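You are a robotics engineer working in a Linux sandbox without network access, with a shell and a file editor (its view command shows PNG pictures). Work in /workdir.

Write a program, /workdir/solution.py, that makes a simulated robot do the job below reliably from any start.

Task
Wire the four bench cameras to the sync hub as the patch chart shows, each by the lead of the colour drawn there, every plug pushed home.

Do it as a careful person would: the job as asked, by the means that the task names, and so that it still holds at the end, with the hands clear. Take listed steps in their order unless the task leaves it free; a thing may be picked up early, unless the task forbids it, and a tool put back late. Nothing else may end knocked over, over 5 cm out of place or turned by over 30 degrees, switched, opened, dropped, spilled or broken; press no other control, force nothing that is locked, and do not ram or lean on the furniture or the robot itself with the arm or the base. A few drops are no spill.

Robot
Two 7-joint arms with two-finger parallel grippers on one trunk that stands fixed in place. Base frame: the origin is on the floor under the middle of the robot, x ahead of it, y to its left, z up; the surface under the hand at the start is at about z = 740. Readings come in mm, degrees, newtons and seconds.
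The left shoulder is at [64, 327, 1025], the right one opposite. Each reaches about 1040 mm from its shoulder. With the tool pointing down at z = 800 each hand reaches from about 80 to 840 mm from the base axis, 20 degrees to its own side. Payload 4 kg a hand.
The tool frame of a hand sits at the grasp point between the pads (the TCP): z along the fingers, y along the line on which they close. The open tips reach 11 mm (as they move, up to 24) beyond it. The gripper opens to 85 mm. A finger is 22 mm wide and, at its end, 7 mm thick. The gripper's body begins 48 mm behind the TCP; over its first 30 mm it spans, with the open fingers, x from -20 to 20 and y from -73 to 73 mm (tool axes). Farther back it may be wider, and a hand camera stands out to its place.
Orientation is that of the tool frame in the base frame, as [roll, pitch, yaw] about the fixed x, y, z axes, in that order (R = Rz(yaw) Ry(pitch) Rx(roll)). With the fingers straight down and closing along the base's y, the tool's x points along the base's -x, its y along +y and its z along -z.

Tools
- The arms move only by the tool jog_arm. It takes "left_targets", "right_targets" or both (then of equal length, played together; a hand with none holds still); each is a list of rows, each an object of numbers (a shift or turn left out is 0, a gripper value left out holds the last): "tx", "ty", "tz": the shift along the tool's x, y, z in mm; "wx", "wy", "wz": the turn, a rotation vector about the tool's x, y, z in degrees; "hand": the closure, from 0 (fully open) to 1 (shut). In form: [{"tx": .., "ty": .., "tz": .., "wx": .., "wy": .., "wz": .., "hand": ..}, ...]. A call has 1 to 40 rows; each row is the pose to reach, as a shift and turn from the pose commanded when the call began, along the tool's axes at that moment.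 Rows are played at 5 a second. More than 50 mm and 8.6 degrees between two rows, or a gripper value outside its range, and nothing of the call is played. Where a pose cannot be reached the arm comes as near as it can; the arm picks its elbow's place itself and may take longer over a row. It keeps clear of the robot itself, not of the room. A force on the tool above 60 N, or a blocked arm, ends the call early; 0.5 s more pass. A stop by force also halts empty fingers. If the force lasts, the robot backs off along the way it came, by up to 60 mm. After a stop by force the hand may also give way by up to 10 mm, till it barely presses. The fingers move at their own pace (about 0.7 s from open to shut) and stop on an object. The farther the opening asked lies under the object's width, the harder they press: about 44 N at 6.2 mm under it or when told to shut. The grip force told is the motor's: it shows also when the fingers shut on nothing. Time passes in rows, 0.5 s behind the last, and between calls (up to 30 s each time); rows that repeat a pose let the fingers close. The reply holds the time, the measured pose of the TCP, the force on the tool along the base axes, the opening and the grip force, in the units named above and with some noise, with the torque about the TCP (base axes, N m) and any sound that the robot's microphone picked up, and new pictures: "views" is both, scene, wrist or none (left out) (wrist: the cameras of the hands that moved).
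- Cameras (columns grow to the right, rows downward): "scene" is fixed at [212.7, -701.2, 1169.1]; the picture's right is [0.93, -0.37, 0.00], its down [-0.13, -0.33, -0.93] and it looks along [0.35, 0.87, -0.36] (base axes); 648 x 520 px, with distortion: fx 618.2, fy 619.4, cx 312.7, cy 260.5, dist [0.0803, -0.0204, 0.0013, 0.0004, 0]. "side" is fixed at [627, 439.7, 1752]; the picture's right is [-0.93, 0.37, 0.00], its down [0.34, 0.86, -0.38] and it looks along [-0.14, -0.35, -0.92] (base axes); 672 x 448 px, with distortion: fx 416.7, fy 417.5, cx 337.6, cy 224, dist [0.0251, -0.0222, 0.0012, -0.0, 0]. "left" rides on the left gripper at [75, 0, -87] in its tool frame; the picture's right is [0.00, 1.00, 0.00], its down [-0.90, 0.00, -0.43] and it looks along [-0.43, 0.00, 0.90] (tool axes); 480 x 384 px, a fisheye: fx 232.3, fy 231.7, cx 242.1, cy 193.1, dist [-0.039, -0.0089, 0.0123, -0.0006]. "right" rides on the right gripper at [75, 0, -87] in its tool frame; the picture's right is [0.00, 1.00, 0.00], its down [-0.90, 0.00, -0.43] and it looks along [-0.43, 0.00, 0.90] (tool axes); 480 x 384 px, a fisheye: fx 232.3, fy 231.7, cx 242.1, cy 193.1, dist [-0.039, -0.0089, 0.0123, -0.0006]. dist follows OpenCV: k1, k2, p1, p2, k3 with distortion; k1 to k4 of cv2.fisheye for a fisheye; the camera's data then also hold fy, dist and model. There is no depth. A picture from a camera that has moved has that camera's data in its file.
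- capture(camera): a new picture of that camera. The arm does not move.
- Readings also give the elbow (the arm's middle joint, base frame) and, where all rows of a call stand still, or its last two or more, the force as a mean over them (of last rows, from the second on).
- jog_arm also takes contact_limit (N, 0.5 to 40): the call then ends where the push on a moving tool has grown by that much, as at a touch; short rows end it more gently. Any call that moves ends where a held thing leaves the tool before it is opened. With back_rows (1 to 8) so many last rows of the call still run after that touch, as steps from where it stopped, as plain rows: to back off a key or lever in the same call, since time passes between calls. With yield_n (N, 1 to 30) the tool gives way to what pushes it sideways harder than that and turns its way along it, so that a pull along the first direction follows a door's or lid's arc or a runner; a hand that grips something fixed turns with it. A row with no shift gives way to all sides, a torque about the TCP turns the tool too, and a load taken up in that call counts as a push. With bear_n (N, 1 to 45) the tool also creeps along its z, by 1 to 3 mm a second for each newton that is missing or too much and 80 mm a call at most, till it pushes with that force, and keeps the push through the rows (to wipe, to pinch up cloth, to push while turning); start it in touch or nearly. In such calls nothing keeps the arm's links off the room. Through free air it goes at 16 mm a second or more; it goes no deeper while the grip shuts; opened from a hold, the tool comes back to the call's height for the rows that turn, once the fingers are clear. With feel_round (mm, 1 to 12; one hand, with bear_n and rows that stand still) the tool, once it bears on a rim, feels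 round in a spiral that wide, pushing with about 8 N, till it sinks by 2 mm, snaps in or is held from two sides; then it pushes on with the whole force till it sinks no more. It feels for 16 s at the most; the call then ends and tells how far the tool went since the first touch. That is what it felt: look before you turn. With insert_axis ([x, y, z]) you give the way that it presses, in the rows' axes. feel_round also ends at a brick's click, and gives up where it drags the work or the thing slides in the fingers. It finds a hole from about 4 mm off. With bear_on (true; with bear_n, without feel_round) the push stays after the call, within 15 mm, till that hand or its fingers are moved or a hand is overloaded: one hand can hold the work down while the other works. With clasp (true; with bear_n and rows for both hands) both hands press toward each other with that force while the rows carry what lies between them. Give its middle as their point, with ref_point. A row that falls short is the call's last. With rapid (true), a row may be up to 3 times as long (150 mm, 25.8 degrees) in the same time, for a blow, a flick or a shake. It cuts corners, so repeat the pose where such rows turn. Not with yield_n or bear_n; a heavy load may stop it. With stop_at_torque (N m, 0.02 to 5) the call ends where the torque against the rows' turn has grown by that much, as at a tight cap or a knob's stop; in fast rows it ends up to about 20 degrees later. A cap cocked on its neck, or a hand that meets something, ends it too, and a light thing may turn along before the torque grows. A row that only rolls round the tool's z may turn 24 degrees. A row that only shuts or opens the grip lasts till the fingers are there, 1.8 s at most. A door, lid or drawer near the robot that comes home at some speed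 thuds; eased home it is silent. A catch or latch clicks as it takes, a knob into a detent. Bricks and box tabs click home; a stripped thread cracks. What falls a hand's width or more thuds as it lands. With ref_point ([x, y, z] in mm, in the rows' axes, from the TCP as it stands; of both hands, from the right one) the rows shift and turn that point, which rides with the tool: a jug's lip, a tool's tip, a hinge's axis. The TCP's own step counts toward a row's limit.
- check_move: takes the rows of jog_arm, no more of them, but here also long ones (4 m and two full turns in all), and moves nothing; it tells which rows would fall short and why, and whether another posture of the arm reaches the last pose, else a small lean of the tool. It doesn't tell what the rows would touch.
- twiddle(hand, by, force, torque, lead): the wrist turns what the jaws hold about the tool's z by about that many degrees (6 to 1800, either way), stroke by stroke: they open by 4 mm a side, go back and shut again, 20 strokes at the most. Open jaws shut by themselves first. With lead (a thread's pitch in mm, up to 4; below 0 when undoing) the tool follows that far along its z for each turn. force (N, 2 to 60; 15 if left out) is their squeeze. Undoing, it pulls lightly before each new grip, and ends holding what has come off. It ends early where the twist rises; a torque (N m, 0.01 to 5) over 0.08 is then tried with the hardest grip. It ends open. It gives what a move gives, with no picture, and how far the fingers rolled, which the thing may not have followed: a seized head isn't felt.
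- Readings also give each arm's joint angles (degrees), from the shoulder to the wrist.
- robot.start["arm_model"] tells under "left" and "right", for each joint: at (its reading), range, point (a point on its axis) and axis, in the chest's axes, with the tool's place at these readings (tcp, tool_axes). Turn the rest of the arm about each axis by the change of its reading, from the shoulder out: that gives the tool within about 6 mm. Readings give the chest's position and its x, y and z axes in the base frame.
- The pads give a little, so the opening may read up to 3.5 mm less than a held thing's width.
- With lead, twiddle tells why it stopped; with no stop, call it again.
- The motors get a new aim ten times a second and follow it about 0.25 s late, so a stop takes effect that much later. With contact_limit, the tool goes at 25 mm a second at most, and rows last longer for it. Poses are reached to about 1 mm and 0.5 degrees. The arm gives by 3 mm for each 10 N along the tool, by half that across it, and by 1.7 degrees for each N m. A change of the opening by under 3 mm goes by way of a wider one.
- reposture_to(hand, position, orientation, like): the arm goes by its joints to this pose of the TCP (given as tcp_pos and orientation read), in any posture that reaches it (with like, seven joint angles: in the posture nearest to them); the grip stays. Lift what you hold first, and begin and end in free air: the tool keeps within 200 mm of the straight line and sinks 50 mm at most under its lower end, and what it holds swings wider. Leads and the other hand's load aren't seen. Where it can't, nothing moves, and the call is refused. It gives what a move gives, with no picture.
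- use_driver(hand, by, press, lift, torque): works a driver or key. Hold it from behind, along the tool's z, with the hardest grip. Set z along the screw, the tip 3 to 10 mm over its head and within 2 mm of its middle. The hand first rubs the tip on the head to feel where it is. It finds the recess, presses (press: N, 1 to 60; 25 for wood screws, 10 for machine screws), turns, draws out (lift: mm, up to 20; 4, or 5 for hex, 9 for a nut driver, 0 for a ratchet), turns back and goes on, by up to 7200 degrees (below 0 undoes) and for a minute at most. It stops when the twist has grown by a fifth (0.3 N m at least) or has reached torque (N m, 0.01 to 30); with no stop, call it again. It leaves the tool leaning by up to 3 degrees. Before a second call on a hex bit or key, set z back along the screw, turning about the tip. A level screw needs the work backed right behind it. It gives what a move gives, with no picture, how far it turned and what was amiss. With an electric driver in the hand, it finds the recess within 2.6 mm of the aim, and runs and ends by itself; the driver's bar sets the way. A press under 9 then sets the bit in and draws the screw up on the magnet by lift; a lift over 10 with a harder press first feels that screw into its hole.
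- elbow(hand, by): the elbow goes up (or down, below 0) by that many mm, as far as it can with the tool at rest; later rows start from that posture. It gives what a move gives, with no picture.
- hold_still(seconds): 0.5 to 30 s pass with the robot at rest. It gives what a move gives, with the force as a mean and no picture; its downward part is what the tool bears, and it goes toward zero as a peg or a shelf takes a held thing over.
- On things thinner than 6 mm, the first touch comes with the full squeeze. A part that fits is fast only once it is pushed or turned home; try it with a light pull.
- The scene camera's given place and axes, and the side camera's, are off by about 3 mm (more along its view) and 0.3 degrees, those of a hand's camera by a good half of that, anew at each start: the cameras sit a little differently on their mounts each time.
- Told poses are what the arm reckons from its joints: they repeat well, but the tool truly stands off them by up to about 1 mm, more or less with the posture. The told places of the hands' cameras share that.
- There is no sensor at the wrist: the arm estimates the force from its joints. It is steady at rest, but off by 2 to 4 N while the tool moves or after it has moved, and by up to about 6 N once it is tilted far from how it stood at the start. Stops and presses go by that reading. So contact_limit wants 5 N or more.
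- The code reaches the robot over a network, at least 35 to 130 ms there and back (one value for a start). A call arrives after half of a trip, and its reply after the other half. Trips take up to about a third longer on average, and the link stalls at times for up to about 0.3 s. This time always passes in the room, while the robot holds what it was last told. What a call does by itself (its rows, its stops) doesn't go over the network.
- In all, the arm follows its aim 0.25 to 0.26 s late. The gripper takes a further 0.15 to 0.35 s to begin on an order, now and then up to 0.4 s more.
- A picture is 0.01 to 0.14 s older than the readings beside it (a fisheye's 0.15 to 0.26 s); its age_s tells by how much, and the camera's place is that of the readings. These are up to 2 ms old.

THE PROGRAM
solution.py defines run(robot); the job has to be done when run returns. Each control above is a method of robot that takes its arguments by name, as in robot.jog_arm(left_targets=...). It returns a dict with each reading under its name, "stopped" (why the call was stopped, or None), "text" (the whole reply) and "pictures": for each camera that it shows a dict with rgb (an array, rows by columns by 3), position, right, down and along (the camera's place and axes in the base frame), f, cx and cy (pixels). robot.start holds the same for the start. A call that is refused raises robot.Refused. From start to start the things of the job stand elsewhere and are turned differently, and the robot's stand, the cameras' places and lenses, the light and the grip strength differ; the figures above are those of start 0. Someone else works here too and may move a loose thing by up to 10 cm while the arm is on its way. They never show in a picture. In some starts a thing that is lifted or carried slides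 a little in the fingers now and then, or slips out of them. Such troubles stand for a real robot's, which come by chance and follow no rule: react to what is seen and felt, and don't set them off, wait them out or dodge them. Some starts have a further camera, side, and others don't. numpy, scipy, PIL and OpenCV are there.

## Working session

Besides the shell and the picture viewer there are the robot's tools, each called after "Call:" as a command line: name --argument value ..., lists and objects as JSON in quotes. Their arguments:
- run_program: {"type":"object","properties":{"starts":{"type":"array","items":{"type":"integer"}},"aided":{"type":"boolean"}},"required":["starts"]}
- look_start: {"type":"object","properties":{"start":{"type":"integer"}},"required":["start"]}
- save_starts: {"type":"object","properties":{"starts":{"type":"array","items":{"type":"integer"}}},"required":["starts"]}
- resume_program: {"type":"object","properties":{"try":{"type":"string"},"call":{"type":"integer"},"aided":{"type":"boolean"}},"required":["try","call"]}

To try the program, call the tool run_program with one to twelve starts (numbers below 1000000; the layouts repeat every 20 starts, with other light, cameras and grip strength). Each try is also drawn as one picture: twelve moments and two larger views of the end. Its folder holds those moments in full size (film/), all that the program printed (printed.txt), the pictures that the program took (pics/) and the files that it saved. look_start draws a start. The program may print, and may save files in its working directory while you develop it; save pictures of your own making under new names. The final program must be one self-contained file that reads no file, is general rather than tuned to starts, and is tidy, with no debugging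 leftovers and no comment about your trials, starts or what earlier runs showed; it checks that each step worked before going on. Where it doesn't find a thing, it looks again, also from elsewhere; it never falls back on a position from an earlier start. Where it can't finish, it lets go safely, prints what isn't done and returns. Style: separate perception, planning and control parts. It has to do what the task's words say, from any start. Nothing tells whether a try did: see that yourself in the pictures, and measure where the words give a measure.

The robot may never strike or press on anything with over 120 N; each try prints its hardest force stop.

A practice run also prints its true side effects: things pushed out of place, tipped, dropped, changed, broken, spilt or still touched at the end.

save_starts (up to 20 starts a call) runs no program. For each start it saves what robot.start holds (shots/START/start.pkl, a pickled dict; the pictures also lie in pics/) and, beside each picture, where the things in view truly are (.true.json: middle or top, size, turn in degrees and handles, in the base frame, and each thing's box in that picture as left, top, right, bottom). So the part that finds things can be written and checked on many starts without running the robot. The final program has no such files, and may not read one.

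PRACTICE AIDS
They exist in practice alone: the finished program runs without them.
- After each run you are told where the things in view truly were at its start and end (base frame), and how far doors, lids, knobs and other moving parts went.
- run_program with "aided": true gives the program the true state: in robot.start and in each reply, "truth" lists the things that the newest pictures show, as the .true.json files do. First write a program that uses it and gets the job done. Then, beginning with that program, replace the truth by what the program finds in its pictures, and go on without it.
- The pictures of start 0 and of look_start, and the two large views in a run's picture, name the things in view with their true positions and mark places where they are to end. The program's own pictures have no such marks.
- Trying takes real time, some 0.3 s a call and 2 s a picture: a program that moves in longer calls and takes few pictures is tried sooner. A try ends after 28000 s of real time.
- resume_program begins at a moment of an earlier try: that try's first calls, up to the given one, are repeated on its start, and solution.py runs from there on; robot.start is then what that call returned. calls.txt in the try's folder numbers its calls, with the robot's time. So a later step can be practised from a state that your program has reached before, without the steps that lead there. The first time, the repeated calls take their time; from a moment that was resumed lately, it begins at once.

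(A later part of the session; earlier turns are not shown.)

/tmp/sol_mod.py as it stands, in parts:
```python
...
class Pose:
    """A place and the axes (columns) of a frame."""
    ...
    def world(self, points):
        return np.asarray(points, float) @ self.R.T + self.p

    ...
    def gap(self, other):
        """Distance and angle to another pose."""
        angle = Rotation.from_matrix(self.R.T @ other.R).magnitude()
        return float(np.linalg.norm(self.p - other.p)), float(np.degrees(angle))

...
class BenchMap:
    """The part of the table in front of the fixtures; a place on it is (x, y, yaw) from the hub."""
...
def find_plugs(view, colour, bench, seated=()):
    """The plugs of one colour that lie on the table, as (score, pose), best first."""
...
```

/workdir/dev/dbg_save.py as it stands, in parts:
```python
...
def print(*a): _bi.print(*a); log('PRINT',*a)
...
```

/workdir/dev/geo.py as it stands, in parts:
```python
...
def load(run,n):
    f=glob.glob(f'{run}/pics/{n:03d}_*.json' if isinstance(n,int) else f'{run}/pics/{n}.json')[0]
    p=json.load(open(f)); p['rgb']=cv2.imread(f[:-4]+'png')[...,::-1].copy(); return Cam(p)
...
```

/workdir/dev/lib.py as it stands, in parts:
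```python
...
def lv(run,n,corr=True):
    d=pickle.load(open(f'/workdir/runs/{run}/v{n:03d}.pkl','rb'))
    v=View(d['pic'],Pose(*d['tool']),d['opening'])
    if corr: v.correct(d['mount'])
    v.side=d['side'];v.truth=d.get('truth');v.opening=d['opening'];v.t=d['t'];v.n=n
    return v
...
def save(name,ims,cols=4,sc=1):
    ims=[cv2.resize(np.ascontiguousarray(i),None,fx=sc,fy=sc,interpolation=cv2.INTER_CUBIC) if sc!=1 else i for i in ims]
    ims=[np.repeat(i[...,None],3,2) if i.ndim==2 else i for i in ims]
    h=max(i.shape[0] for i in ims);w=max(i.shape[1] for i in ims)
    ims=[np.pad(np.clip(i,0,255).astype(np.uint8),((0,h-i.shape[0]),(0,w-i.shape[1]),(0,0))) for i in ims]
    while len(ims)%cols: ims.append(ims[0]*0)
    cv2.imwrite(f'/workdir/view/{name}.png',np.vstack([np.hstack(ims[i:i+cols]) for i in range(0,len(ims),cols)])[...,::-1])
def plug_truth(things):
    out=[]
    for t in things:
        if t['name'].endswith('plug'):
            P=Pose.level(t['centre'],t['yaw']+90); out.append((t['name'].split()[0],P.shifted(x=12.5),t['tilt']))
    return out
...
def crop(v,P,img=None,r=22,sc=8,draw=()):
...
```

View /workdir/view/a.png

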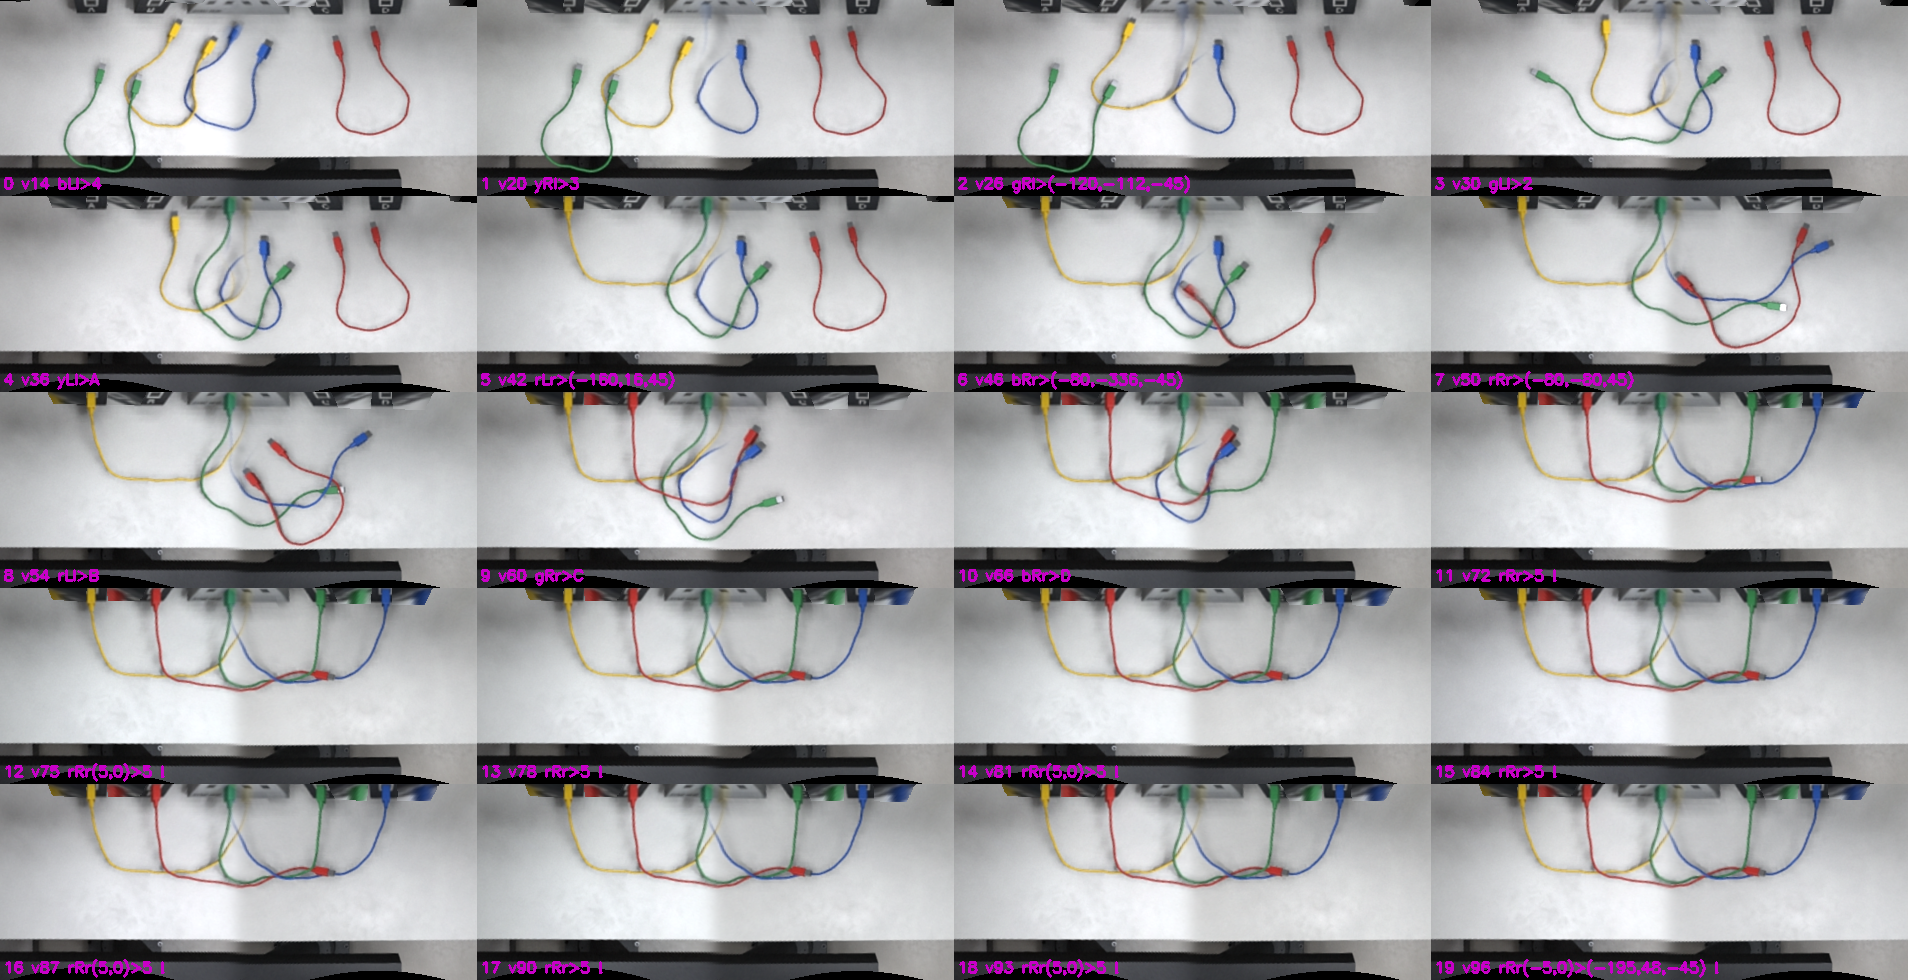

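```bash
cd /workdir/dev && cat > t17.py <<'EOF'
from lib import *
run='010_start16';cal=pickle.load(open(f'../runs/{run}/cal.pkl','rb'))
ims=[]
for n,c in ((68,'blue'),(69,'blue'),(74,'red'),(77,'red'),(80,'red'),(101,'red'),(102,'red'),(103,'red')):
    v=lv(run,n); B=BenchMap(Pose(*cal[v.side][1]['hub']))
    F=find_plugs(v,c,B); T=[t for t in plug_truth(v.truth if isinstance(v.truth,list) else v.truth['things']) if t[0]==c]
    print(n,[(round(s,2),p.p,round(p.yaw)) for s,p in F],'true',[(t[1].p,round(t[1].yaw),t[2]) for t in T])
    P=min(T,key=lambda t:t[1].gap(v.tool)[0])[1]
    ims.append(crop(v,P.world([-20,0,0]),r=70,sc=3,draw=[(p,(255,0,255)) for _,p in F]))
save('a',ims,4)
EOF
python3 t17.py; grep -n -A22 "look 73 " ../runs/010_start16/log.txt | cut -c1-200; grep -n "pop\|60 N\|above" ../runs/010_start16/log.txt | cut -c1-260
```

```text
68 [(0.92, array([ 426.29, -210.96,  748.22]), -47)] true [(array([ 508.5, -137. ,  782. ]), 0, 90), (array([ 426.52, -211.14,  747.  ]), -47, 86)]
69 [] true [(array([ 508.5, -137. ,  782. ]), 0, 90), (array([ 427.52, -211.14,  747.  ]), -47, 87)]
74 [(0.85, array([ 354.08, -302.34,  748.22]), -89)] true [(array([508.5,  70. , 782. ]), 0, 89), (array([ 355.44, -303.49,  747.  ]), -88, 89)]
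77 [(0.81, array([ 357.22, -285.47,  748.22]), 80)] true [(array([508.5,  70. , 782. ]), 0, 89), (array([ 353.4 , -312.23,  750.  ]), -102, 95)]
80 [(0.83, array([ 357.12, -286.2 ,  748.22]), 81)] true [(array([508.5,  70. , 782. ]), 0, 89), (array([ 353.4 , -312.23,  750.  ]), -102, 95)]
101 [(0.83, array([ 357.01, -286.42,  748.22]), 81)] true [(array([508.5,  70. , 782. ]), 0, 89), (array([ 353.4 , -312.23,  750.  ]), -102, 95)]
102 [(0.88, array([532.5 ,  54.88, 748.06]), -1)] true [(array([508.5,  70. , 782. ]), 0, 89), (array([ 353.4 , -312.23,  750.  ]), -102, 95)]
103 [(0.81, array([ 354.72, -308.01,  748.22]), -99)] true [(array([508.5,  70. , 782. ]), 0, 89), (array([ 353.4 , -312.23,  750.  ]), -102, 95)]
281:   look 73 right
282-SCENE y:*|* r:*|-152,-181,-86 g:*|* b:*|* cover ['rR<g0.3', 'rR<b1.0']
283-PLAN rRr>5
284-   #220 r 317.9 13 [ 354.2 -280.7  843.8] -86.4 F [ 0.3 -3.3  2. ] w 26.0 E [229, -315, 1410] j [7, 24, -22, 127, 34, 42, 38]
285-   look 74 right
286-   #222 r 319.2 2 [ 352.8 -281.8  791.5] -88.9 F [ 0.7 -2.3  0.5] w 26.0 E [278, -290, 1382] j [12, 32, -16, 129, 42, 34, 28]
287-   #223 r 320.6 3 [ 355.8 -282.9  771.7] -88.4 F [ 3.8 -0.5  5.8] w 26.4 E [293, -278, 1371] j [14, 35, -12, 130, 46, 29, 24] contact_limit
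288-   #224 r 321.6 2 [ 353.8 -282.3  770.4] -88.8 F [ 3.2 -1.6  3.2] w 26.4 E [294, -274, 1370] j [15, 35, -12, 130, 46, 29, 23]
289-   #225 r 322.6 2 [ 353.2 -282.4  771.4] -88.8 F [ 3.4 -1.9  2.1] w 26.4 E [294, -275, 1370] j [15, 35, -12, 130, 46, 30, 23]
290-   #226 r 324.3 3 [ 359.3 -278.8  780.5] -88.5 F [2.3 0.2 5.3] w 3.6 E [285, -280, 1377] j [14, 33, -13, 130, 45, 30, 24] stops so far: 1, the hardest at 60 N stopped in row 1 (right hand): the fo
291-PRINT Setback: the fingers shut at 3.6 mm, not on the red plug's sides.
292-   #227 r 325.9 3 [ 358.1 -280.2  779.8] -88.7 F [ 0.1 -1.1  1.4] w 19.2 E [288, -281, 1375] j [14, 34, -14, 130, 44, 31, 25] stops so far: 1, the hardest at 60 N
293-   #228 r 327.9 7 [ 356.7 -249.9  849.9] -88.7 F [ 2.6 -2.2  0.5] w 19.6 E [232, -302, 1408] j [11, 25, -22, 124, 32, 46, 34] stops so far: 1, the hardest at 60 N
294-   #229 r 331.3 14 [ 382.4 -419.1 1026. ] -0.4 F [ 2.2 -1.2 -0.4] w 19.6 E [95, -538, 1389] j [-77, 31, -92, 103, 31, 79, 158] stops so far: 1, the hardest at 60 N
295-   look 75 left
296-   look 76 right
297-SCENE y:*|* r:*|-153,-189,-98 g:*|* b:*|* cover ['rR<g0.0', 'rR<b0.1']
298-PLAN rRr(5,0)>5
299-   #232 r 335.4 15 [ 357.1 -291.5  842.4] -98.4 F [ 1.1 -1.9  0.9] w 25.6 E [228, -393, 1405] j [-18, 26, -39, 128, 34, 39, 35] stops so far: 1, the hardest at 60 N
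300-   look 77 right
301-PRINT Setback: the red plug isn't where it was.
302-   #234 r 337.6 7 [ 361.7 -261.3  912.5] -98.4 F [ 0.6 -0.5  0.6] w 25.6 E [178, -382, 1426] j [-20, 18, -47, 120, 22, 53, 42] stops so far: 1, the hardest at 60 N
303-   #235 r 341.2 15 [ 382.2 -419.5 1026.1] -0.7 F [0.7 0.5 0.6] w 25.6 E [88, -504, 1407] j [-77, 26, -86, 103, 26, 76, 164] stops so far: 1, the hardest at 60 N
290:   #226 r 324.3 3 [ 359.3 -278.8  780.5] -88.5 F [2.3 0.2 5.3] w 3.6 E [285, -280, 1377] j [14, 33, -13, 130, 45, 30, 24] stops so far: 1, the hardest at 60 N stopped in row 1 (right hand): the force on the tool passed its limit at 60 N (the readings are f
292:   #227 r 325.9 3 [ 358.1 -280.2  779.8] -88.7 F [ 0.1 -1.1  1.4] w 19.2 E [288, -281, 1375] j [14, 34, -14, 130, 44, 31, 25] stops so far: 1, the hardest at 60 N
293:   #228 r 327.9 7 [ 356.7 -249.9  849.9] -88.7 F [ 2.6 -2.2  0.5] w 19.6 E [232, -302, 1408] j [11, 25, -22, 124, 32, 46, 34] stops so far: 1, the hardest at 60 N
294:   #229 r 331.3 14 [ 382.4 -419.1 1026. ] -0.4 F [ 2.2 -1.2 -0.4] w 19.6 E [95, -538, 1389] j [-77, 31, -92, 103, 31, 79, 158] stops so far: 1, the hardest at 60 N
299:   #232 r 335.4 15 [ 357.1 -291.5  842.4] -98.4 F [ 1.1 -1.9  0.9] w 25.6 E [228, -393, 1405] j [-18, 26, -39, 128, 34, 39, 35] stops so far: 1, the hardest at 60 N
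302:   #234 r 337.6 7 [ 361.7 -261.3  912.5] -98.4 F [ 0.6 -0.5  0.6] w 25.6 E [178, -382, 1426] j [-20, 18, -47, 120, 22, 53, 42] stops so far: 1, the hardest at 60 N
303:   #235 r 341.2 15 [ 382.2 -419.5 1026.1] -0.7 F [0.7 0.5 0.6] w 25.6 E [88, -504, 1407] j [-77, 26, -86, 103, 26, 76, 164] stops so far: 1, the hardest at 60 N
308:   #238 r 345.1 15 [ 357.6 -288.1  844.7] -99.3 F [ 0.4 -0.6  0.4] w 25.6 E [239, -322, 1406] j [4, 26, -22, 124, 31, 45, 31] stops so far: 1, the hardest at 60 N
311:   #240 r 347.3 7 [ 362.9 -258.4  914.9] -99.3 F [ 0.7 -1.7  1.2] w 25.6 E [193, -325, 1424] j [5, 19, -26, 116, 23, 59, 36] stops so far: 1, the hardest at 60 N
312:   #241 r 350.9 15 [ 381.5 -419.4 1025.9] -0.6 F [ 3.1 -1.6  1.5] w 25.6 E [87, -501, 1408] j [-77, 25, -85, 103, 26, 76, 165] stops so far: 1, the hardest at 60 N
317:   #244 r 354.8 15 [ 357.7 -290.4  843.6] -99.5 F [ 0.4 -3.2  1.6] w 25.6 E [226, -386, 1408] j [-16, 25, -37, 127, 31, 39, 37] stops so far: 1, the hardest at 60 N
320:   #246 r 356.9 7 [ 362.9 -260.5  913.3] -99.5 F [ 1.9 -0.5 -0.5] w 25.6 E [176, -376, 1427] j [-18, 18, -44, 119, 21, 52, 43] stops so far: 1, the hardest at 60 N
321:   #247 r 360.5 15 [ 382.2 -418.6 1026.4] -0.7 F [ 1.  -0.4  0.5] w 25.6 E [84, -470, 1421] j [-76, 21, -79, 103, 21, 74, 171] stops so far: 1, the hardest at 60 N
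326:   #250 r 364.4 15 [ 356.5 -288.1  844.1] -99.1 F [-1.  -2.1  1.4] w 25.6 E [234, -314, 1408] j [7, 25, -18, 124, 29, 44, 34] stops so far: 1, the hardest at 60 N
329:   #252 r 366.5 7 [ 360.9 -258.5  914.5] -99.0 F [ 0.4 -2.1  1.6] w 25.6 E [187, -319, 1426] j [8, 18, -22, 116, 21, 58, 39] stops so far: 1, the hardest at 60 N
330:   #253 r 370.2 15 [ 381.6 -418.8 1026.2] -0.7 F [ 2.1 -1.   0.3] w 25.6 E [82, -451, 1427] j [-75, 18, -75, 103, 18, 73, 174] stops so far: 1, the hardest at 60 N
335:   #256 r 374.1 15 [ 357.6 -290.4  843.1] -99.4 F [-0.6 -1.5  1.4] w 25.6 E [224, -376, 1410] j [-14, 24, -34, 127, 30, 38, 38] stops so far: 1, the hardest at 60 N
338:   #258 r 376.3 7 [ 362.6 -260.9  913.4] -99.4 F [ 2.3 -0.6 -1. ] w 25.6 E [172, -368, 1429] j [-15, 17, -40, 119, 19, 52, 44] stops so far: 1, the hardest at 60 N
339:   #259 r 379.9 15 [ 382.  -420.  1025.4] -0.5 F [ 1.  -0.8  0.8] w 25.6 E [83, -452, 1427] j [-74, 18, -74, 103, 18, 73, 175] stops so far: 1, the hardest at 60 N
344:   #262 r 383.8 15 [ 357.9 -288.4  844.3] -98.4 F [-0.1 -2.   1.4] w 25.6 E [233, -308, 1408] j [9, 25, -16, 124, 28, 44, 35] stops so far: 1, the hardest at 60 N
347:   #264 r 385.9 7 [ 362.5 -258.3  914.5] -98.4 F [ 1.7 -1.3  1.3] w 25.6 E [187, -314, 1426] j [10, 18, -20, 116, 21, 58, 39] stops so far: 1, the hardest at 60 N
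348:   #265 r 389.6 15 [ 381.5 -420.1 1025.6] -0.5 F [ 1.6 -0.4 -0.4] w 25.6 E [83, -450, 1428] j [-74, 18, -74, 103, 18, 72, 175] stops so far: 1, the hardest at 60 N
353:   #268 r 393.5 15 [ 358.3 -289.4  843.3] -98.7 F [ 0.7 -0.5  1.9] w 25.6 E [219, -363, 1413] j [-10, 23, -28, 128, 27, 37, 42] stops so far: 1, the hardest at 60 N
356:   #270 r 395.7 7 [ 362.5 -260.4  912.5] -98.6 F [ 1.2 -0.4  1.7] w 25.6 E [166, -357, 1431] j [-11, 16, -34, 120, 17, 51, 47] stops so far: 1, the hardest at 60 N
357:   #271 r 399.4 15 [ 383.  -419.4 1026.7] -0.5 F [ 0.8 -0.6  0.3] w 25.6 E [83, -449, 1428] j [-74, 18, -74, 103, 18, 73, 175] stops so far: 1, the hardest at 60 N
362:   #274 r 403.4 15 [ 356.2 -293.1  842.8] -98.5 F [1.3 0.  1.1] w 25.6 E [203, -407, 1413] j [-26, 23, -35, 130, 17, 31, 60] stops so far: 1, the hardest at 60 N
365:   #276 r 405.5 7 [ 360.6 -263.6  912.8] -98.5 F [ 1.  -0.2 -0.9] w 25.6 E [146, -385, 1433] j [-29, 15, -43, 123, 7, 45, 63] stops so far: 1, the hardest at 60 N
366:   #277 r 409.1 15 [ 382.1 -418.7 1026.8] -0.6 F [ 2.3 -0.3 -1.4] w 25.6 E [83, -449, 1428] j [-74, 18, -74, 103, 18, 73, 175] stops so far: 1, the hardest at 60 N
371:   #280 r 413.0 15 [ 357.5 -287.9  844.3] -98.3 F [ 1.4 -0.6  1.5] w 25.6 E [233, -309, 1408] j [9, 25, -16, 124, 28, 44, 35] stops so far: 1, the hardest at 60 N
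374:   #282 r 415.3 7 [ 361.7 -258.7  914.5] -98.2 F [ 0.7 -1.2  1.7] w 25.6 E [186, -315, 1426] j [9, 18, -20, 116, 21, 58, 40] stops so far: 1, the hardest at 60 N
375:   #283 r 418.9 15 [ 381.5 -418.9 1026.1] -0.7 F [-0.7  0.7  2. ] w 25.6 E [82, -449, 1428] j [-75, 18, -74, 103, 18, 73, 175] stops so far: 1, the hardest at 60 N
380:   #286 r 422.8 15 [ 357.1 -295.7  844.8] -99.4 F [ 3.1 -1.8  0.5] w 25.6 E [189, -451, 1406] j [-41, 26, -41, 132, 3, 27, 81] stops so far: 1, the hardest at 60 N
382:   #288 r 424.0 2 [ 355.  -299.9  790.4] -99.4 F [2.2 0.2 0.6] w 25.6 E [247, -466, 1376] j [-34, 34, -33, 135, 9, 15, 78] stops so far: 1, the hardest at 60 N
383:   #289 r 425.4 3 [ 355.5 -299.9  770.9] -99.4 F [ 0.8 -0.1  1.4] w 25.6 E [270, -467, 1363] j [-32, 37, -29, 136, 11, 10, 78] contact_limit stops so far: 1, the hardest at 60 N
384:   #290 r 427.1 3 [ 355.1 -299.9  770.3] -99.4 F [ 1.2 -0.1  0.8] w 15.2 E [270, -467, 1363] j [-32, 37, -29, 136, 11, 10, 78] stops so far: 1, the hardest at 60 N
387:   #292 r 428.4 3 [ 354.8 -300.   822.1] -99.4 F [0.8 0.  0.1] w 15.2 E [211, -462, 1395] j [-39, 29, -38, 134, 7, 22, 79] stops so far: 1, the hardest at 60 N
388:   #293 r 431.4 12 [305.5 -64.1 785.7] -44.9 F [ 0.6 -1.4  3.1] w 15.2 E [338, -304, 1340] j [7, 42, -40, 120, 23, 28, 76] heard: pop stops so far: 1, the hardest at 60 N
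389:   #294 r 432.7 4 [305.2 -64.  770.4] -44.9 F [ 1.9 -0.4  3.3] w 15.2 E [347, -296, 1330] j [8, 44, -38, 121, 24, 26, 75] contact_limit stops so far: 1, the hardest at 60 N
390:   #295 r 434.3 3 [305.2 -64.  769.5] -44.9 F [ 1.5 -0.8  1.3] w 20.0 E [348, -295, 1330] j [8, 44, -38, 121, 24, 26, 75] stops so far: 1, the hardest at 60 N
391:   #296 r 436.3 7 [284.1 -41.7 839.4] -44.9 F [ 2.1 -1.9 -0.1] w 20.0 E [297, -306, 1372] j [8, 35, -45, 119, 15, 35, 76] stops so far: 1, the hardest at 60 N
392:   #297 r 439.4 13 [ 380.9 -418.5 1027.6] -0.6 F [-0.3 -0.2 -0.1] w 20.0 E [89, -514, 1402] j [-77, 27, -88, 103, 28, 78, 162] stops so far: 1, the hardest at 60 N
397:   #300 r 443.0 10 [ 347.6 -179.9  844.9] -20.5 F [ 1.5 -0.1  0.1] w 26.0 E [210, -297, 1417] j [15, 22, -31, 134, 53, 31, 69] stops so far: 1, the hardest at 60 N
399:   #302 r 444.3 2 [ 343.  -179.7  791.4] -17.4 F [ 0.4 -0.1  0.2] w 26.0 E [237, -232, 1394] j [31, 29, -12, 138, 75, 20, 49] stops so far: 1, the hardest at 60 N
400:   #303 r 445.8 3 [ 342.6 -179.   770.4] -18.0 F [ 1.5 -1.5  4.8] w 26.0 E [251, -207, 1379] j [34, 33, -8, 139, 88, 18, 34] contact_limit stops so far: 1, the hardest at 60 N
401:   #304 r 447.3 3 [ 342.3 -179.7  770.3] -18.1 F [-0.3 -0.6  3.5] w 15.2 E [252, -207, 1379] j [34, 33, -8, 139, 88, 18, 34] stops so far: 1, the hardest at 60 N
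405:   #306 r 449.0 5 [ 346.6 -181.3  784.4] -19.8 F [ 0.3 -2.1  1.7] w 15.2 E [246, -227, 1388] j [31, 30, -12, 138, 77, 20, 45] stops so far: 1, the hardest at 60 N
406:   #307 r 450.2 3 [ 346.4 -181.1  771.4] -19.8 F [ 1.6 -0.2  2.1] w 15.2 E [254, -212, 1379] j [33, 33, -9, 138, 86, 18, 36] contact_limit stops so far: 1, the hardest at 60 N
407:   #308 r 452.0 3 [ 346.3 -181.2  771.3] -19.8 F [ 1.1 -0.7  1.3] w 20.0 E [254, -212, 1379] j [33, 33, -9, 138, 86, 18, 36] stops so far: 1, the hardest at 60 N
408:   #309 r 453.9 7 [ 318.5 -171.3  840.9] -19.7 F [-0.4 -1.2 -0.7] w 20.0 E [193, -275, 1420] j [25, 20, -26, 136, 51, 30, 65] stops so far: 1, the hardest at 60 N
409:   #310 r 455.9 7 [ 290.2 -160.4  910.7] -19.7 F [ 1.2 -0.1 -0.4] w 20.0 E [115, -319, 1442] j [18, 8, -37, 131, 30, 42, 83] stops so far: 1, the hardest at 60 N
410:   #311 r 462.0 10 [ 381.7 -419.3 1025.5] -0.5 F [ 2.1 -0.8 -0.3] w 20.0 E [118, -591, 1350] j [100, -40, 76, 106, 39, 86, 148] stops so far: 1, the hardest at 60 N
415:   #314 r 465.1 10 [ 359.  -185.2  843.1] -20.3 F [ 2.1 -1.   1.7] w 25.2 E [281, -386, 1379] j [162, -34, 119, 129, 52, 44, 80] stops so far: 1, the hardest at 60 N
417:   #316 r 466.2 2 [ 356.5 -183.9  790.5] -19.5 F [ 1.7 -0.6  1.1] w 25.2 E [324, -361, 1351] j [170, -40, 129, 132, 66, 37, 68] stops so far: 1, the hardest at 60 N
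418:   #317 r 467.6 3 [ 356.3 -183.4  769.2] -19.4 F [ 0.8 -1.4  2.2] w 25.2 E [353, -369, 1325] j [169, -45, 128, 133, 76, 39, 59] contact_limit stops so far: 1, the hardest at 60 N
419:   #318 r 469.2 3 [ 356.5 -183.4  769.1] -19.4 F [ 0.8 -1.1  1.9] w 15.2 E [353, -369, 1325] j [169, -45, 128, 133, 76, 39, 59] stops so far: 1, the hardest at 60 N
422:   #320 r 470.5 3 [ 355.9 -182.9  820.4] -19.4 F [ 1.4 -1.2  0.4] w 15.2 E [313, -393, 1355] j [163, -39, 118, 131, 62, 44, 71] stops so far: 1, the hardest at 60 N
423:   #321 r 474.0 15 [ 457.4 -429.4  810.3] -0.3 F [ 0.2 -0.7 -0.9] w 14.8 E [234, -611, 1285] j [119, -53, 111, 118, 66, 53, 136] heard: pop stops so far: 1, the hardest at 60 N
426:   #323 r 475.1 2 [ 473.4 -429.   805.1] 0.2 F [ 1.3 -1.3 -1.9] w 14.8 E [247, -612, 1275] j [121, -54, 112, 116, 66, 54, 136] stops so far: 1, the hardest at 60 N
427:   #324 r 476.1 2 [ 472.6 -429.8  804.2] 0.2 F [ 1.9 -0.7  0.3] w 14.8 E [245, -615, 1274] j [120, -55, 112, 116, 66, 54, 137] stops so far: 1, the hardest at 60 N
428:   #325 r 477.8 6 [ 485.3 -429.7  804.9] -0.4 F [-9.6 -1.8  2.7] w 14.8 E [257, -611, 1269] j [123, -55, 112, 113, 66, 56, 137] contact_limit stops so far: 1, the hardest at 60 N
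431:   #326 r 480.2 9 [ 490.9 -430.   805.3] -0.2 F [-2.6  1.1  1. ] w 14.8 E [263, -612, 1263] j [124, -56, 112, 111, 64, 58, 139] contact_limit heard: snap stops so far: 1, the hardest at 60 N stopped in row 9 (right hand): the force on the tool changed by a
432:   #327 r 481.8 3 [ 492.  -430.5  804.5] -0.2 F [ 0.7 -0.5  1.9] w 20.0 E [264, -612, 1262] j [124, -56, 112, 110, 65, 58, 139] stops so far: 1, the hardest at 60 N
433:   #328 r 483.7 7 [ 461.9 -429.9  874.9] -0.2 F [ 2.4 -2.2  0.3] w 20.0 E [212, -603, 1307] j [117, -49, 103, 112, 55, 63, 143] stops so far: 1, the hardest at 60 N
436:   #330 r 485.8 7 [ 382.1 -418.6 1026.2] -0.5 F [0.  0.1 0. ] w 20.0 E [106, -566, 1371] j [98, -36, 79, 106, 35, 83, 152] stops so far: 1, the hardest at 60 N
441:   #333 l 489.4 12 [ 467.  -132.6  844.5] 52.4 F [ 0.2 -0.2 -0.6] w 26.0 E [267, 53, 1264] j [54, 55, -4, 57, 18, 73, 65] stops so far: 1, the hardest at 60 N
444:   #335 l 491.6 7 [ 449.2 -156.4  914.3] 52.4 F [1.2 0.3 0. ] w 26.0 E [251, 50, 1275] j [57, 54, -4, 48, 18, 84, 66] stops so far: 1, the hardest at 60 N
445:   #336 l 494.6 12 [ 387.2  181.  1026.7] -0.3 F [-0.6 -1.6 -0.7] w 26.0 E [133, 335, 1439] j [1, 10, -28, 100, 5, 71, 151] stops so far: 1, the hardest at 60 N
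450:   #339 r 497.9 11 [ 465.8 -131.6  844.1] 52.6 F [-0.6 -1.2  1.2] w 26.0 E [360, -470, 1285] j [153, -53, 105, 117, 68, 49, 151] stops so far: 1, the hardest at 60 N
< truncated lines 100-104 >
...63:   #349 l 509.3 2 [ 437.4 -214.9  792. ] 20.1 F [0.5 0.1 1. ] w 26.0 E [268, 25, 1227] j [57, 62, -14, 56, 30, 65, 84] stops so far: 1, the hardest at 60 N
464:   #350 l 510.7 3 [ 435.6 -214.6  768.9] 19.6 F [2.  1.1 0.5] w 26.0 E [270, 20, 1217] j [57, 63, -13, 57, 30, 62, 83] contact_limit stops so far: 1, the hardest at 60 N
465:   #351 l 512.3 3 [ 435.6 -214.7  769.4] 19.6 F [2.1 1.7 0.6] w 19.6 E [270, 20, 1217] j [57, 63, -13, 57, 30, 62, 83] stops so far: 1, the hardest at 60 N
467:   #352 l 513.7 3 [ 435.6 -214.7  769.4] 19.6 F [2.  1.2 0.5] w 23.2 E [270, 20, 1217] j [57, 63, -13, 57, 30, 62, 83] stops so far: 1, the hardest at 60 N
468:   #353 l 515.6 7 [ 406.8 -225.   839.5] 19.6 F [ 0.5  0.7 -0.8] w 23.2 E [247, 29, 1252] j [59, 58, -15, 55, 29, 70, 83] stops so far: 1, the hardest at 60 N
469:   #354 l 519.0 14 [ 385.   180.5 1026.1] -0.3 F [0.6 0.  0.2] w 23.2 E [130, 335, 1440] j [1, 10, -28, 101, 5, 70, 150] stops so far: 1, the hardest at 60 N
474:   #357 l 522.8 13 [ 436.8 -206.7  842.3] 9.5 F [ 0.7 -1.1  0.7] w 25.6 E [295, 64, 1250] j [50, 58, -20, 53, 23, 70, 103] stops so far: 1, the hardest at 60 N
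476:   #359 l 524.4 4 [ 438.7 -214.1  844. ] 23.0 F [ 0.1  0.7 -0.4] w 25.6 E [289, 50, 1240] j [52, 60, -17, 49, 20, 73, 91] stops so far: 1, the hardest at 60 N
478:   #361 l 525.5 2 [ 437.1 -213.6  790.4] 19.2 F [ 0.9 -0.1  1.1] w 25.6 E [298, 43, 1221] j [51, 62, -17, 52, 22, 67, 93] stops so far: 1, the hardest at 60 N
479:   #362 l 527.0 3 [ 438.3 -211.8  768. ] 18.7 F [ 0.  -0.5 -0.1] w 25.6 E [304, 42, 1211] j [51, 64, -17, 54, 22, 64, 93] contact_limit stops so far: 1, the hardest at 60 N
480:   #363 l 528.5 3 [ 438.2 -211.7  768. ] 18.7 F [ 0.  -0.5 -0.3] w 20.0 E [304, 42, 1211] j [51, 64, -17, 54, 22, 64, 93] stops so far: 1, the hardest at 60 N
482:   #364 l 529.9 3 [ 438.2 -211.8  768. ] 18.7 F [-0.2 -0.4 -0.6] w 24.0 E [303, 42, 1211] j [51, 64, -17, 54, 22, 64, 93] stops so far: 1, the hardest at 60 N
483:   #365 l 531.9 7 [ 409.4 -221.8  838.1] 18.7 F [ 0.   1.  -1.7] w 24.0 E [280, 49, 1248] j [53, 58, -18, 53, 21, 71, 92] stops so far: 1, the hardest at 60 N
484:   #366 l 535.2 14 [ 384.7  180.9 1025.8] -0.2 F [1.6 0.  0.3] w 24.0 E [130, 337, 1440] j [0, 10, -29, 101, 5, 70, 150] stops so far: 1, the hardest at 60 N
489:   #369 l 538.8 12 [ 468.  -130.2  841.8] 52.3 F [ 1.9  1.3 -0.7] w 25.2 E [296, 89, 1276] j [46, 54, -10, 61, 14, 68, 70] stops so far: 1, the hardest at 60 N
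492:   #371 l 540.9 7 [ 449.7 -153.8  911.9] 52.3 F [ 1.8 -0.1  0.2] w 25.2 E [274, 84, 1291] j [50, 51, -9, 53, 12, 79, 70] stops so far: 1, the hardest at 60 N
493:   #372 l 543.7 11 [ 386.5  181.  1025.4] -0.5 F [ 2.1 -1.   0.9] w 25.2 E [139, 346, 1438] j [-7, 12, -37, 100, 7, 71, 148] stops so far: 1, the hardest at 60 N
498:   #375 r 547.5 13 [473.3 -39.7 843.4] 63.5 F [1.3 0.6 1.1] w 26.0 E [421, -363, 1238] j [173, -60, 105, 98, 63, 68, 161] stops so far: 1, the hardest at 60 N
501:   #377 r 550.0 7 [459.5 -67.1 913.2] 63.5 F [ 1.9 -1.  -0.1] w 26.0 E [389, -395, 1279] j [167, -54, 98, 98, 56, 74, 165] stops so far: 1, the hardest at 60 N
502:   #378 r 553.0 12 [ 382.5 -419.1 1026.5] -0.5 F [-0.3 -2.1  0.3] w 26.0 E [111, -579, 1361] j [99, -38, 77, 106, 37, 85, 150] stops so far: 1, the hardest at 60 N
507:   #381 l 556.8 13 [ 433.5 -205.   844.8] 8.7 F [ 2.3 -0.4 -1.2] w 25.2 E [279, 62, 1265] j [52, 56, -23, 61, 37, 66, 91] stops so far: 1, the hardest at 60 N
509:   #383 l 558.4 4 [ 436.6 -212.4  844.1] 23.0 F [ 1.2  0.3 -0.1] w 25.2 E [273, 41, 1245] j [54, 59, -20, 53, 34, 72, 81] stops so far: 1, the hardest at 60 N
511:   #385 l 559.5 2 [ 435.7 -210.7  791.1] 15.5 F [0.8 0.2 0.4] w 25.2 E [282, 38, 1231] j [54, 61, -20, 59, 37, 64, 84] stops so far: 1, the hardest at 60 N
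512:   #386 l 560.9 3 [ 436.2 -210.4  769.3] 15.5 F [ 0.9 -0.3 -0.1] w 25.2 E [285, 33, 1220] j [54, 63, -20, 60, 37, 62, 83] contact_limit stops so far: 1, the hardest at 60 N
513:   #387 l 562.5 3 [ 436.2 -210.4  769.3] 15.5 F [ 0.1 -0.3  0.3] w 19.6 E [285, 33, 1220] j [54, 63, -20, 60, 37, 62, 83] stops so far: 1, the hardest at 60 N
515:   #388 l 564.1 3 [ 436.2 -210.4  769.4] 15.5 F [0.3 0.2 0.1] w 23.2 E [285, 33, 1220] j [54, 63, -20, 60, 37, 62, 83] stops so far: 1, the hardest at 60 N
516:   #389 l 566.0 7 [ 407.  -219.1  839.8] 15.5 F [1.3 0.4 0.2] w 23.2 E [262, 43, 1257] j [56, 57, -21, 59, 35, 68, 83] stops so far: 1, the hardest at 60 N
517:   #390 l 569.4 14 [ 386.1  181.7 1026.3] -0.3 F [ 0.2  0.6 -0.7] w 23.2 E [139, 349, 1438] j [-9, 12, -40, 100, 8, 71, 148] stops so far: 1, the hardest at 60 N
522:   #393 l 572.7 11 [469.6 -43.3 843.3] 66.4 F [ 0.3  0.3 -0.7] w 25.6 E [261, 86, 1303] j [52, 49, 3, 72, 12, 66, 59] stops so far: 1, the hardest at 60 N
525:   #395 l 575.2 7 [457.8 -70.6 914. ] 66.4 F [ 1.2  0.2 -0.2] w 25.6 E [245, 90, 1317] j [54, 46, 3, 63, 12, 78, 59] stops so far: 1, the hardest at 60 N
526:   #396 l 578.0 11 [ 386.9  181.3 1024.9] -0.6 F [ 0.9  0.3 -0.5] w 25.6 E [135, 341, 1439] j [-3, 11, -33, 100, 6, 70, 150] stops so far: 1, the hardest at 60 N
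531:   #399 r 581.4 11 [ 466.7 -132.6  843. ] 52.6 F [ 1.6 -3.4  0.4] w 26.0 E [368, -477, 1272] j [152, -55, 103, 117, 70, 52, 149] stops so far: 1, the hardest at 60 N
534:   #401 r 583.7 7 [ 449.1 -156.9  913.2] 52.6 F [1.5 0.7 0.2] w 26.0 E [320, -510, 1302] j [143, -50, 91, 117, 59, 59, 156] stops so far: 1, the hardest at 60 N
535:   #402 r 586.2 10 [ 381.8 -418.9 1026.4] -0.4 F [ 1.  -0.9  0.3] w 26.0 E [112, -580, 1360] j [100, -38, 77, 106, 37, 85, 150] stops so far: 1, the hardest at 60 N
540:   #405 l 589.9 12 [ 469.6 -130.4  842.7] 53.6 F [ 0.7  0.3 -1.9] w 25.6 E [302, 93, 1274] j [45, 54, -12, 60, 16, 69, 67] stops so far: 1, the hardest at 60 N
543:   #407 l 591.9 7 [ 452.4 -154.2  913.5] 53.5 F [ 0.   0.4 -0.8] w 25.6 E [283, 89, 1288] j [48, 52, -13, 52, 15, 80, 67] stops so far: 1, the hardest at 60 N
544:   #408 l 594.7 11 [ 385.7  181.2 1023.9] -0.1 F [ 0.7  0.3 -0.3] w 25.6 E [145, 357, 1436] j [-13, 13, -45, 100, 10, 71, 145] stops so far: 1, the hardest at 60 N
549:   #411 r 598.2 11 [ 469.8 -130.9  842.3] 52.4 F [ 0.8 -2.2 -0.2] w 26.0 E [392, -440, 1259] j [160, -57, 104, 108, 63, 65, 154] stops so far: 1, the hardest at 60 N
552:   #413 r 600.2 7 [ 451.5 -155.2  912.5] 52.4 F [ 2.5 -1.6 -0.2] w 26.0 E [349, -468, 1298] j [152, -50, 95, 108, 55, 70, 159] stops so far: 1, the hardest at 60 N
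553:   #414 r 602.8 10 [ 381.7 -419.6 1025.1] -0.6 F [ 1.7  0.9 -0.2] w 26.0 E [110, -578, 1362] j [99, -38, 77, 107, 37, 84, 150] stops so far: 1, the hardest at 60 N
558:   #417 l 606.4 12 [ 466.  -132.8  844.9] 52.2 F [ 0.5  0.5 -1. ] w 25.6 E [279, 60, 1262] j [52, 56, -9, 57, 23, 74, 63] stops so far: 1, the hardest at 60 N
561:   #419 l 608.6 7 [ 447.3 -156.1  915.5] 52.5 F [0.7 1.1 0.2] w 25.6 E [260, 57, 1274] j [55, 54, -10, 48, 22, 85, 64] stops so far: 1, the hardest at 60 N
562:   #420 l 611.5 11 [ 387.9  180.4 1025.8] -0.6 F [ 2.1 -1.1 -1.5] w 25.6 E [153, 367, 1433] j [-17, 14, -51, 100, 12, 71, 143] stops so far: 1, the hardest at 60 N
567:   #423 l 615.3 13 [ 436.7 -202.6  842.2] 6.7 F [ 0.7  1.6 -0.2] w 25.6 E [324, 82, 1239] j [44, 60, -34, 54, 35, 72, 100] stops so far: 1, the hardest at 60 N
569:   #425 l 616.8 4 [ 437.1 -209.9  843.3] 20.1 F [ 0.6 -1.5 -2.3] w 25.6 E [316, 69, 1233] j [46, 61, -31, 50, 33, 75, 88] stops so far: 1, the hardest at 60 N
571:   #427 l 618.0 2 [ 438.3 -209.1  790.7] 15.9 F [ 0.4 -0.3  0.9] w 25.6 E [326, 64, 1214] j [46, 64, -30, 54, 35, 68, 90] stops so far: 1, the hardest at 60 N
572:   #428 l 619.5 3 [ 435.9 -208.8  767.2] 15.9 F [-0.1  0.1  0.8] w 25.6 E [329, 59, 1201] j [46, 66, -30, 55, 35, 66, 90] contact_limit stops so far: 1, the hardest at 60 N
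573:   #429 l 620.4 2 [ 437.2 -209.6  769. ] 15.9 F [ 0.7 -0.9  0.8] w 25.6 E [331, 61, 1202] j [46, 66, -30, 55, 35, 66, 90] stops so far: 1, the hardest at 60 N
574:   #430 l 622.0 3 [ 438.1 -209.7  768.9] 15.9 F [1.  0.8 0. ] w 19.6 E [330, 61, 1203] j [46, 65, -30, 55, 35, 66, 90] stops so far: 1, the hardest at 60 N
576:   #431 l 623.6 3 [ 438.1 -209.7  768.9] 15.9 F [ 1.3  0.4 -0.8] w 24.0 E [330, 61, 1203] j [46, 65, -30, 55, 35, 66, 90] stops so far: 1, the hardest at 60 N
577:   #432 l 625.5 7 [ 408.7 -217.5  839.3] 15.9 F [ 0.6  0.2 -1.6] w 24.0 E [307, 67, 1242] j [48, 59, -31, 55, 33, 72, 88] stops so far: 1, the hardest at 60 N
578:   #433 l 628.9 14 [ 387.4  180.7 1026.1] -0.4 F [ 0.6 -0.3 -0.2] w 24.0 E [153, 367, 1434] j [-17, 14, -51, 100, 12, 72, 144] stops so far: 1, the hardest at 60 N
583:   #436 r 632.2 11 [ 466.1 -131.6  844.2] 51.7 F [ 2.6 -0.2  0.7] w 26.0 E [368, -477, 1271] j [152, -55, 103, 118, 70, 52, 148] stops so far: 1, the hardest at 60 N
586:   #438 r 634.4 7 [ 447.9 -155.3  914.1] 51.7 F [ 0.5 -1.7  0.1] w 26.0 E [319, -508, 1305] j [143, -49, 91, 117, 59, 58, 155] stops so far: 1, the hardest at 60 N
587:   #439 r 637.0 10 [ 380.7 -418.9 1026.7] -0.6 F [1.4 0.5 0.9] w 26.0 E [110, -578, 1361] j [99, -38, 77, 107, 37, 85, 150] stops so far: 1, the hardest at 60 N
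592:   #442 l 640.5 12 [ 468.4 -130.   841.8] 52.4 F [ 1.2 -0.6 -1.2] w 25.2 E [318, 106, 1270] j [42, 55, -21, 61, 23, 69, 64] stops so far: 1, the hardest at 60 N
595:   #444 l 642.6 7 [ 449.8 -153.9  912.3] 52.4 F [-0.4  0.3  0.1] w 25.2 E [296, 99, 1286] j [45, 52, -21, 53, 22, 80, 64] stops so far: 1, the hardest at 60 N
596:   #445 l 645.4 11 [ 387.9  180.7 1026.8] -0.6 F [ 1.2 -0.4  2.1] w 25.2 E [157, 369, 1433] j [-18, 15, -53, 99, 12, 72, 143] stops so far: 1, the hardest at 60 N
601:   #448 l 649.2 13 [ 434.7 -202.9  842.7] 6.6 F [1.3 1.2 0.6] w 25.2 E [297, 73, 1259] j [48, 57, -30, 62, 44, 67, 90] stops so far: 1, the hardest at 60 N
603:   #450 l 650.8 4 [ 436.2 -209.9  844.7] 21.0 F [0.2 1.5 0.6] w 25.2 E [289, 52, 1242] j [52, 59, -28, 54, 40, 73, 80] stops so far: 1, the hardest at 60 N
605:   #452 l 652.1 2 [ 435.9 -209.3  791.4] 14.3 F [ 1.5 -0.9 -1.4] w 25.2 E [300, 49, 1226] j [50, 62, -27, 60, 43, 65, 82] stops so far: 1, the hardest at 60 N
606:   #453 l 653.5 3 [ 435.1 -209.1  769.3] 14.3 F [ 1.4  1.3 -1.1] w 25.2 E [302, 44, 1216] j [51, 63, -27, 61, 44, 63, 81] contact_limit stops so far: 1, the hardest at 60 N
607:   #454 l 655.3 3 [ 435.  -208.3  769.8] 14.3 F [ 1.4  2.1 -0.1] w 20.0 E [301, 43, 1216] j [51, 63, -26, 61, 44, 63, 81] stops so far: 1, the hardest at 60 N
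609:   #455 l 656.9 3 [ 435.  -208.3  769.8] 14.3 F [ 1.4  1.7 -0.1] w 24.4 E [301, 43, 1216] j [51, 63, -26, 61, 44, 63, 81] stops so far: 1, the hardest at 60 N
610:   #456 l 658.8 7 [ 405.7 -216.1  839.6] 14.3 F [ 2.   0.  -1.7] w 24.4 E [278, 52, 1253] j [53, 58, -28, 60, 41, 70, 81] stops so far: 1, the hardest at 60 N
611:   #457 l 662.0 13 [ 385.1  181.2 1025.8] -0.2 F [ 1.2 -0.3 -1.7] w 24.4 E [151, 368, 1434] j [-18, 14, -53, 100, 12, 71, 142] stops so far: 1, the hardest at 60 N
616:   #460 r 665.4 11 [ 470.2 -130.6  842.3] 52.4 F [ 0.8 -2.1  0.9] w 26.0 E [394, -442, 1255] j [159, -58, 104, 108, 64, 65, 154] stops so far: 1, the hardest at 60 N
619:   #462 r 667.4 7 [ 452.2 -155.2  913. ] 52.4 F [ 1.2 -0.4 -0.5] w 26.0 E [350, -469, 1296] j [152, -51, 95, 108, 55, 71, 159] stops so far: 1, the hardest at 60 N
620:   #463 r 670.0 10 [ 382.1 -418.5 1025.4] -0.1 F [ 1.5 -0.1  1.4] w 26.0 E [112, -579, 1360] j [100, -38, 77, 106, 37, 85, 150] stops so far: 1, the hardest at 60 N
625:   #466 l 673.7 13 [ 435.2 -199.6  843.4] 8.5 F [ 1.3 -0.7 -3.6] w 25.6 E [324, 85, 1243] j [44, 59, -34, 55, 35, 72, 97] stops so far: 1, the hardest at 60 N
627:   #468 l 675.2 4 [ 436.6 -204.8  843. ] 21.6 F [ 1.4 -1.2 -0.1] w 25.6 E [318, 73, 1236] j [46, 60, -31, 52, 33, 74, 86] stops so far: 1, the hardest at 60 N
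629:   #470 l 676.4 2 [ 437.2 -204.4  790.6] 18.2 F [ 1.6 -1.1  1.3] w 25.6 E [328, 66, 1215] j [46, 64, -30, 55, 35, 68, 88] stops so far: 1, the hardest at 60 N
630:   #471 l 677.9 3 [ 436.5 -203.8  767.5] 17.7 F [-0.3  1.6  0. ] w 25.6 E [331, 63, 1204] j [46, 65, -30, 56, 35, 66, 87] contact_limit stops so far: 1, the hardest at 60 N
631:   #472 l 679.5 3 [ 436.5 -203.7  768.5] 17.7 F [-0.3  0.9  0.3] w 19.6 E [331, 63, 1205] j [46, 65, -30, 56, 35, 66, 87] stops so far: 1, the hardest at 60 N
633:   #473 l 681.0 3 [ 436.5 -203.7  768.5] 17.7 F [-0.2  0.5 -0.1] w 24.0 E [331, 63, 1205] j [46, 65, -30, 56, 35, 66, 87] stops so far: 1, the hardest at 60 N
634:   #474 l 683.0 7 [ 407.8 -213.2  838.1] 17.7 F [ 1.6  0.7 -0.5] w 24.0 E [307, 68, 1242] j [48, 59, -31, 55, 33, 72, 86] stops so far: 1, the hardest at 60 N
635:   #475 l 686.2 13 [ 387.4  181.9 1025. ] -0.5 F [0.9 0.5 0.3] w 24.0 E [154, 369, 1433] j [-18, 15, -52, 100, 12, 71, 144] stops so far: 1, the hardest at 60 N
640:   #478 l 690.0 13 [ 433.3 -197.7  843.3] 7.7 F [-0.7 -0.1 -0.6] w 25.2 E [296, 75, 1263] j [48, 56, -30, 64, 43, 67, 88] stops so far: 1, the hardest at 60 N
642:   #480 l 691.5 4 [ 435.6 -204.5  844.3] 21.2 F [ 0.1  0.1 -2. ] w 25.2 E [289, 54, 1246] j [51, 59, -27, 56, 40, 73, 79] stops so far: 1, the hardest at 60 N
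644:   #482 l 692.7 2 [ 435.2 -204.6  791.2] 14.9 F [-0.3  0.5  0.9] w 25.2 E [299, 51, 1230] j [50, 61, -27, 61, 43, 64, 81] stops so far: 1, the hardest at 60 N
645:   #483 l 694.1 3 [ 435.4 -203.9  768.7] 14.9 F [ 0.5  0.  -0.3] w 25.2 E [302, 46, 1219] j [50, 63, -26, 62, 44, 62, 80] contact_limit stops so far: 1, the hardest at 60 N
646:   #484 l 695.7 3 [ 435.6 -204.6  769.6] 15.0 F [ 0.  -0.6  1.4] w 20.0 E [303, 46, 1217] j [50, 63, -27, 61, 43, 63, 81] stops so far: 1, the hardest at 60 N
648:   #485 l 697.6 3 [ 435.5 -204.6  769.6] 15.0 F [ 0.3 -0.6  1.4] w 24.4 E [303, 46, 1217] j [50, 63, -27, 61, 43, 63, 81] stops so far: 1, the hardest at 60 N
649:   #486 l 699.6 7 [ 405.8 -212.2  839.5] 15.0 F [ 0.6 -0.1 -1.2] w 24.4 E [280, 54, 1255] j [52, 57, -28, 60, 41, 70, 81] stops so far: 1, the hardest at 60 N
650:   #487 l 702.8 13 [ 386.3  182.1 1025.4] -0.3 F [ 1.2 -0.5 -0.8] w 24.4 E [152, 369, 1434] j [-18, 14, -53, 100, 12, 71, 143] stops so far: 1, the hardest at 60 N
655:   #490 l 706.1 11 [469.7 -43.1 844.2] 66.4 F [ 1.1  1.5 -0.5] w 25.2 E [277, 101, 1303] j [48, 49, -4, 72, 18, 68, 55] stops so far: 1, the hardest at 60 N
658:   #492 l 708.8 7 [457.6 -70.1 914.5] 66.4 F [2.1 0.2 0.8] w 25.2 E [260, 102, 1317] j [50, 46, -5, 63, 17, 79, 55] stops so far: 1, the hardest at 60 N
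659:   #493 l 711.6 11 [ 387.3  180.4 1026.3] -0.6 F [ 1.2  0.4 -0.9] w 25.2 E [151, 362, 1434] j [-15, 14, -49, 100, 11, 72, 144] stops so far: 1, the hardest at 60 N
664:   #496 r 716.1 17 [ 461.1 -103.8  876.5] -95.6 F [-0.1  0.8  2.3] w 26.0 E [447, -350, 1190] j [175, -68, 94, 90, 66, 99, 1] right hand out of reach, approached as far as the arm can: row 13 (row 13: joint 1 at its end (1 is at the sho stops so far: 1, th
667:   #497 r 719.5 14 [ 381.2 -418.5 1026.3] -0.4 F [ 1.4 -0.6  0.1] w 26.0 E [256, -665, 1187] j [119, -68, 51, 106, 54, 117, 117] stops so far: 1, the hardest at 60 N
```

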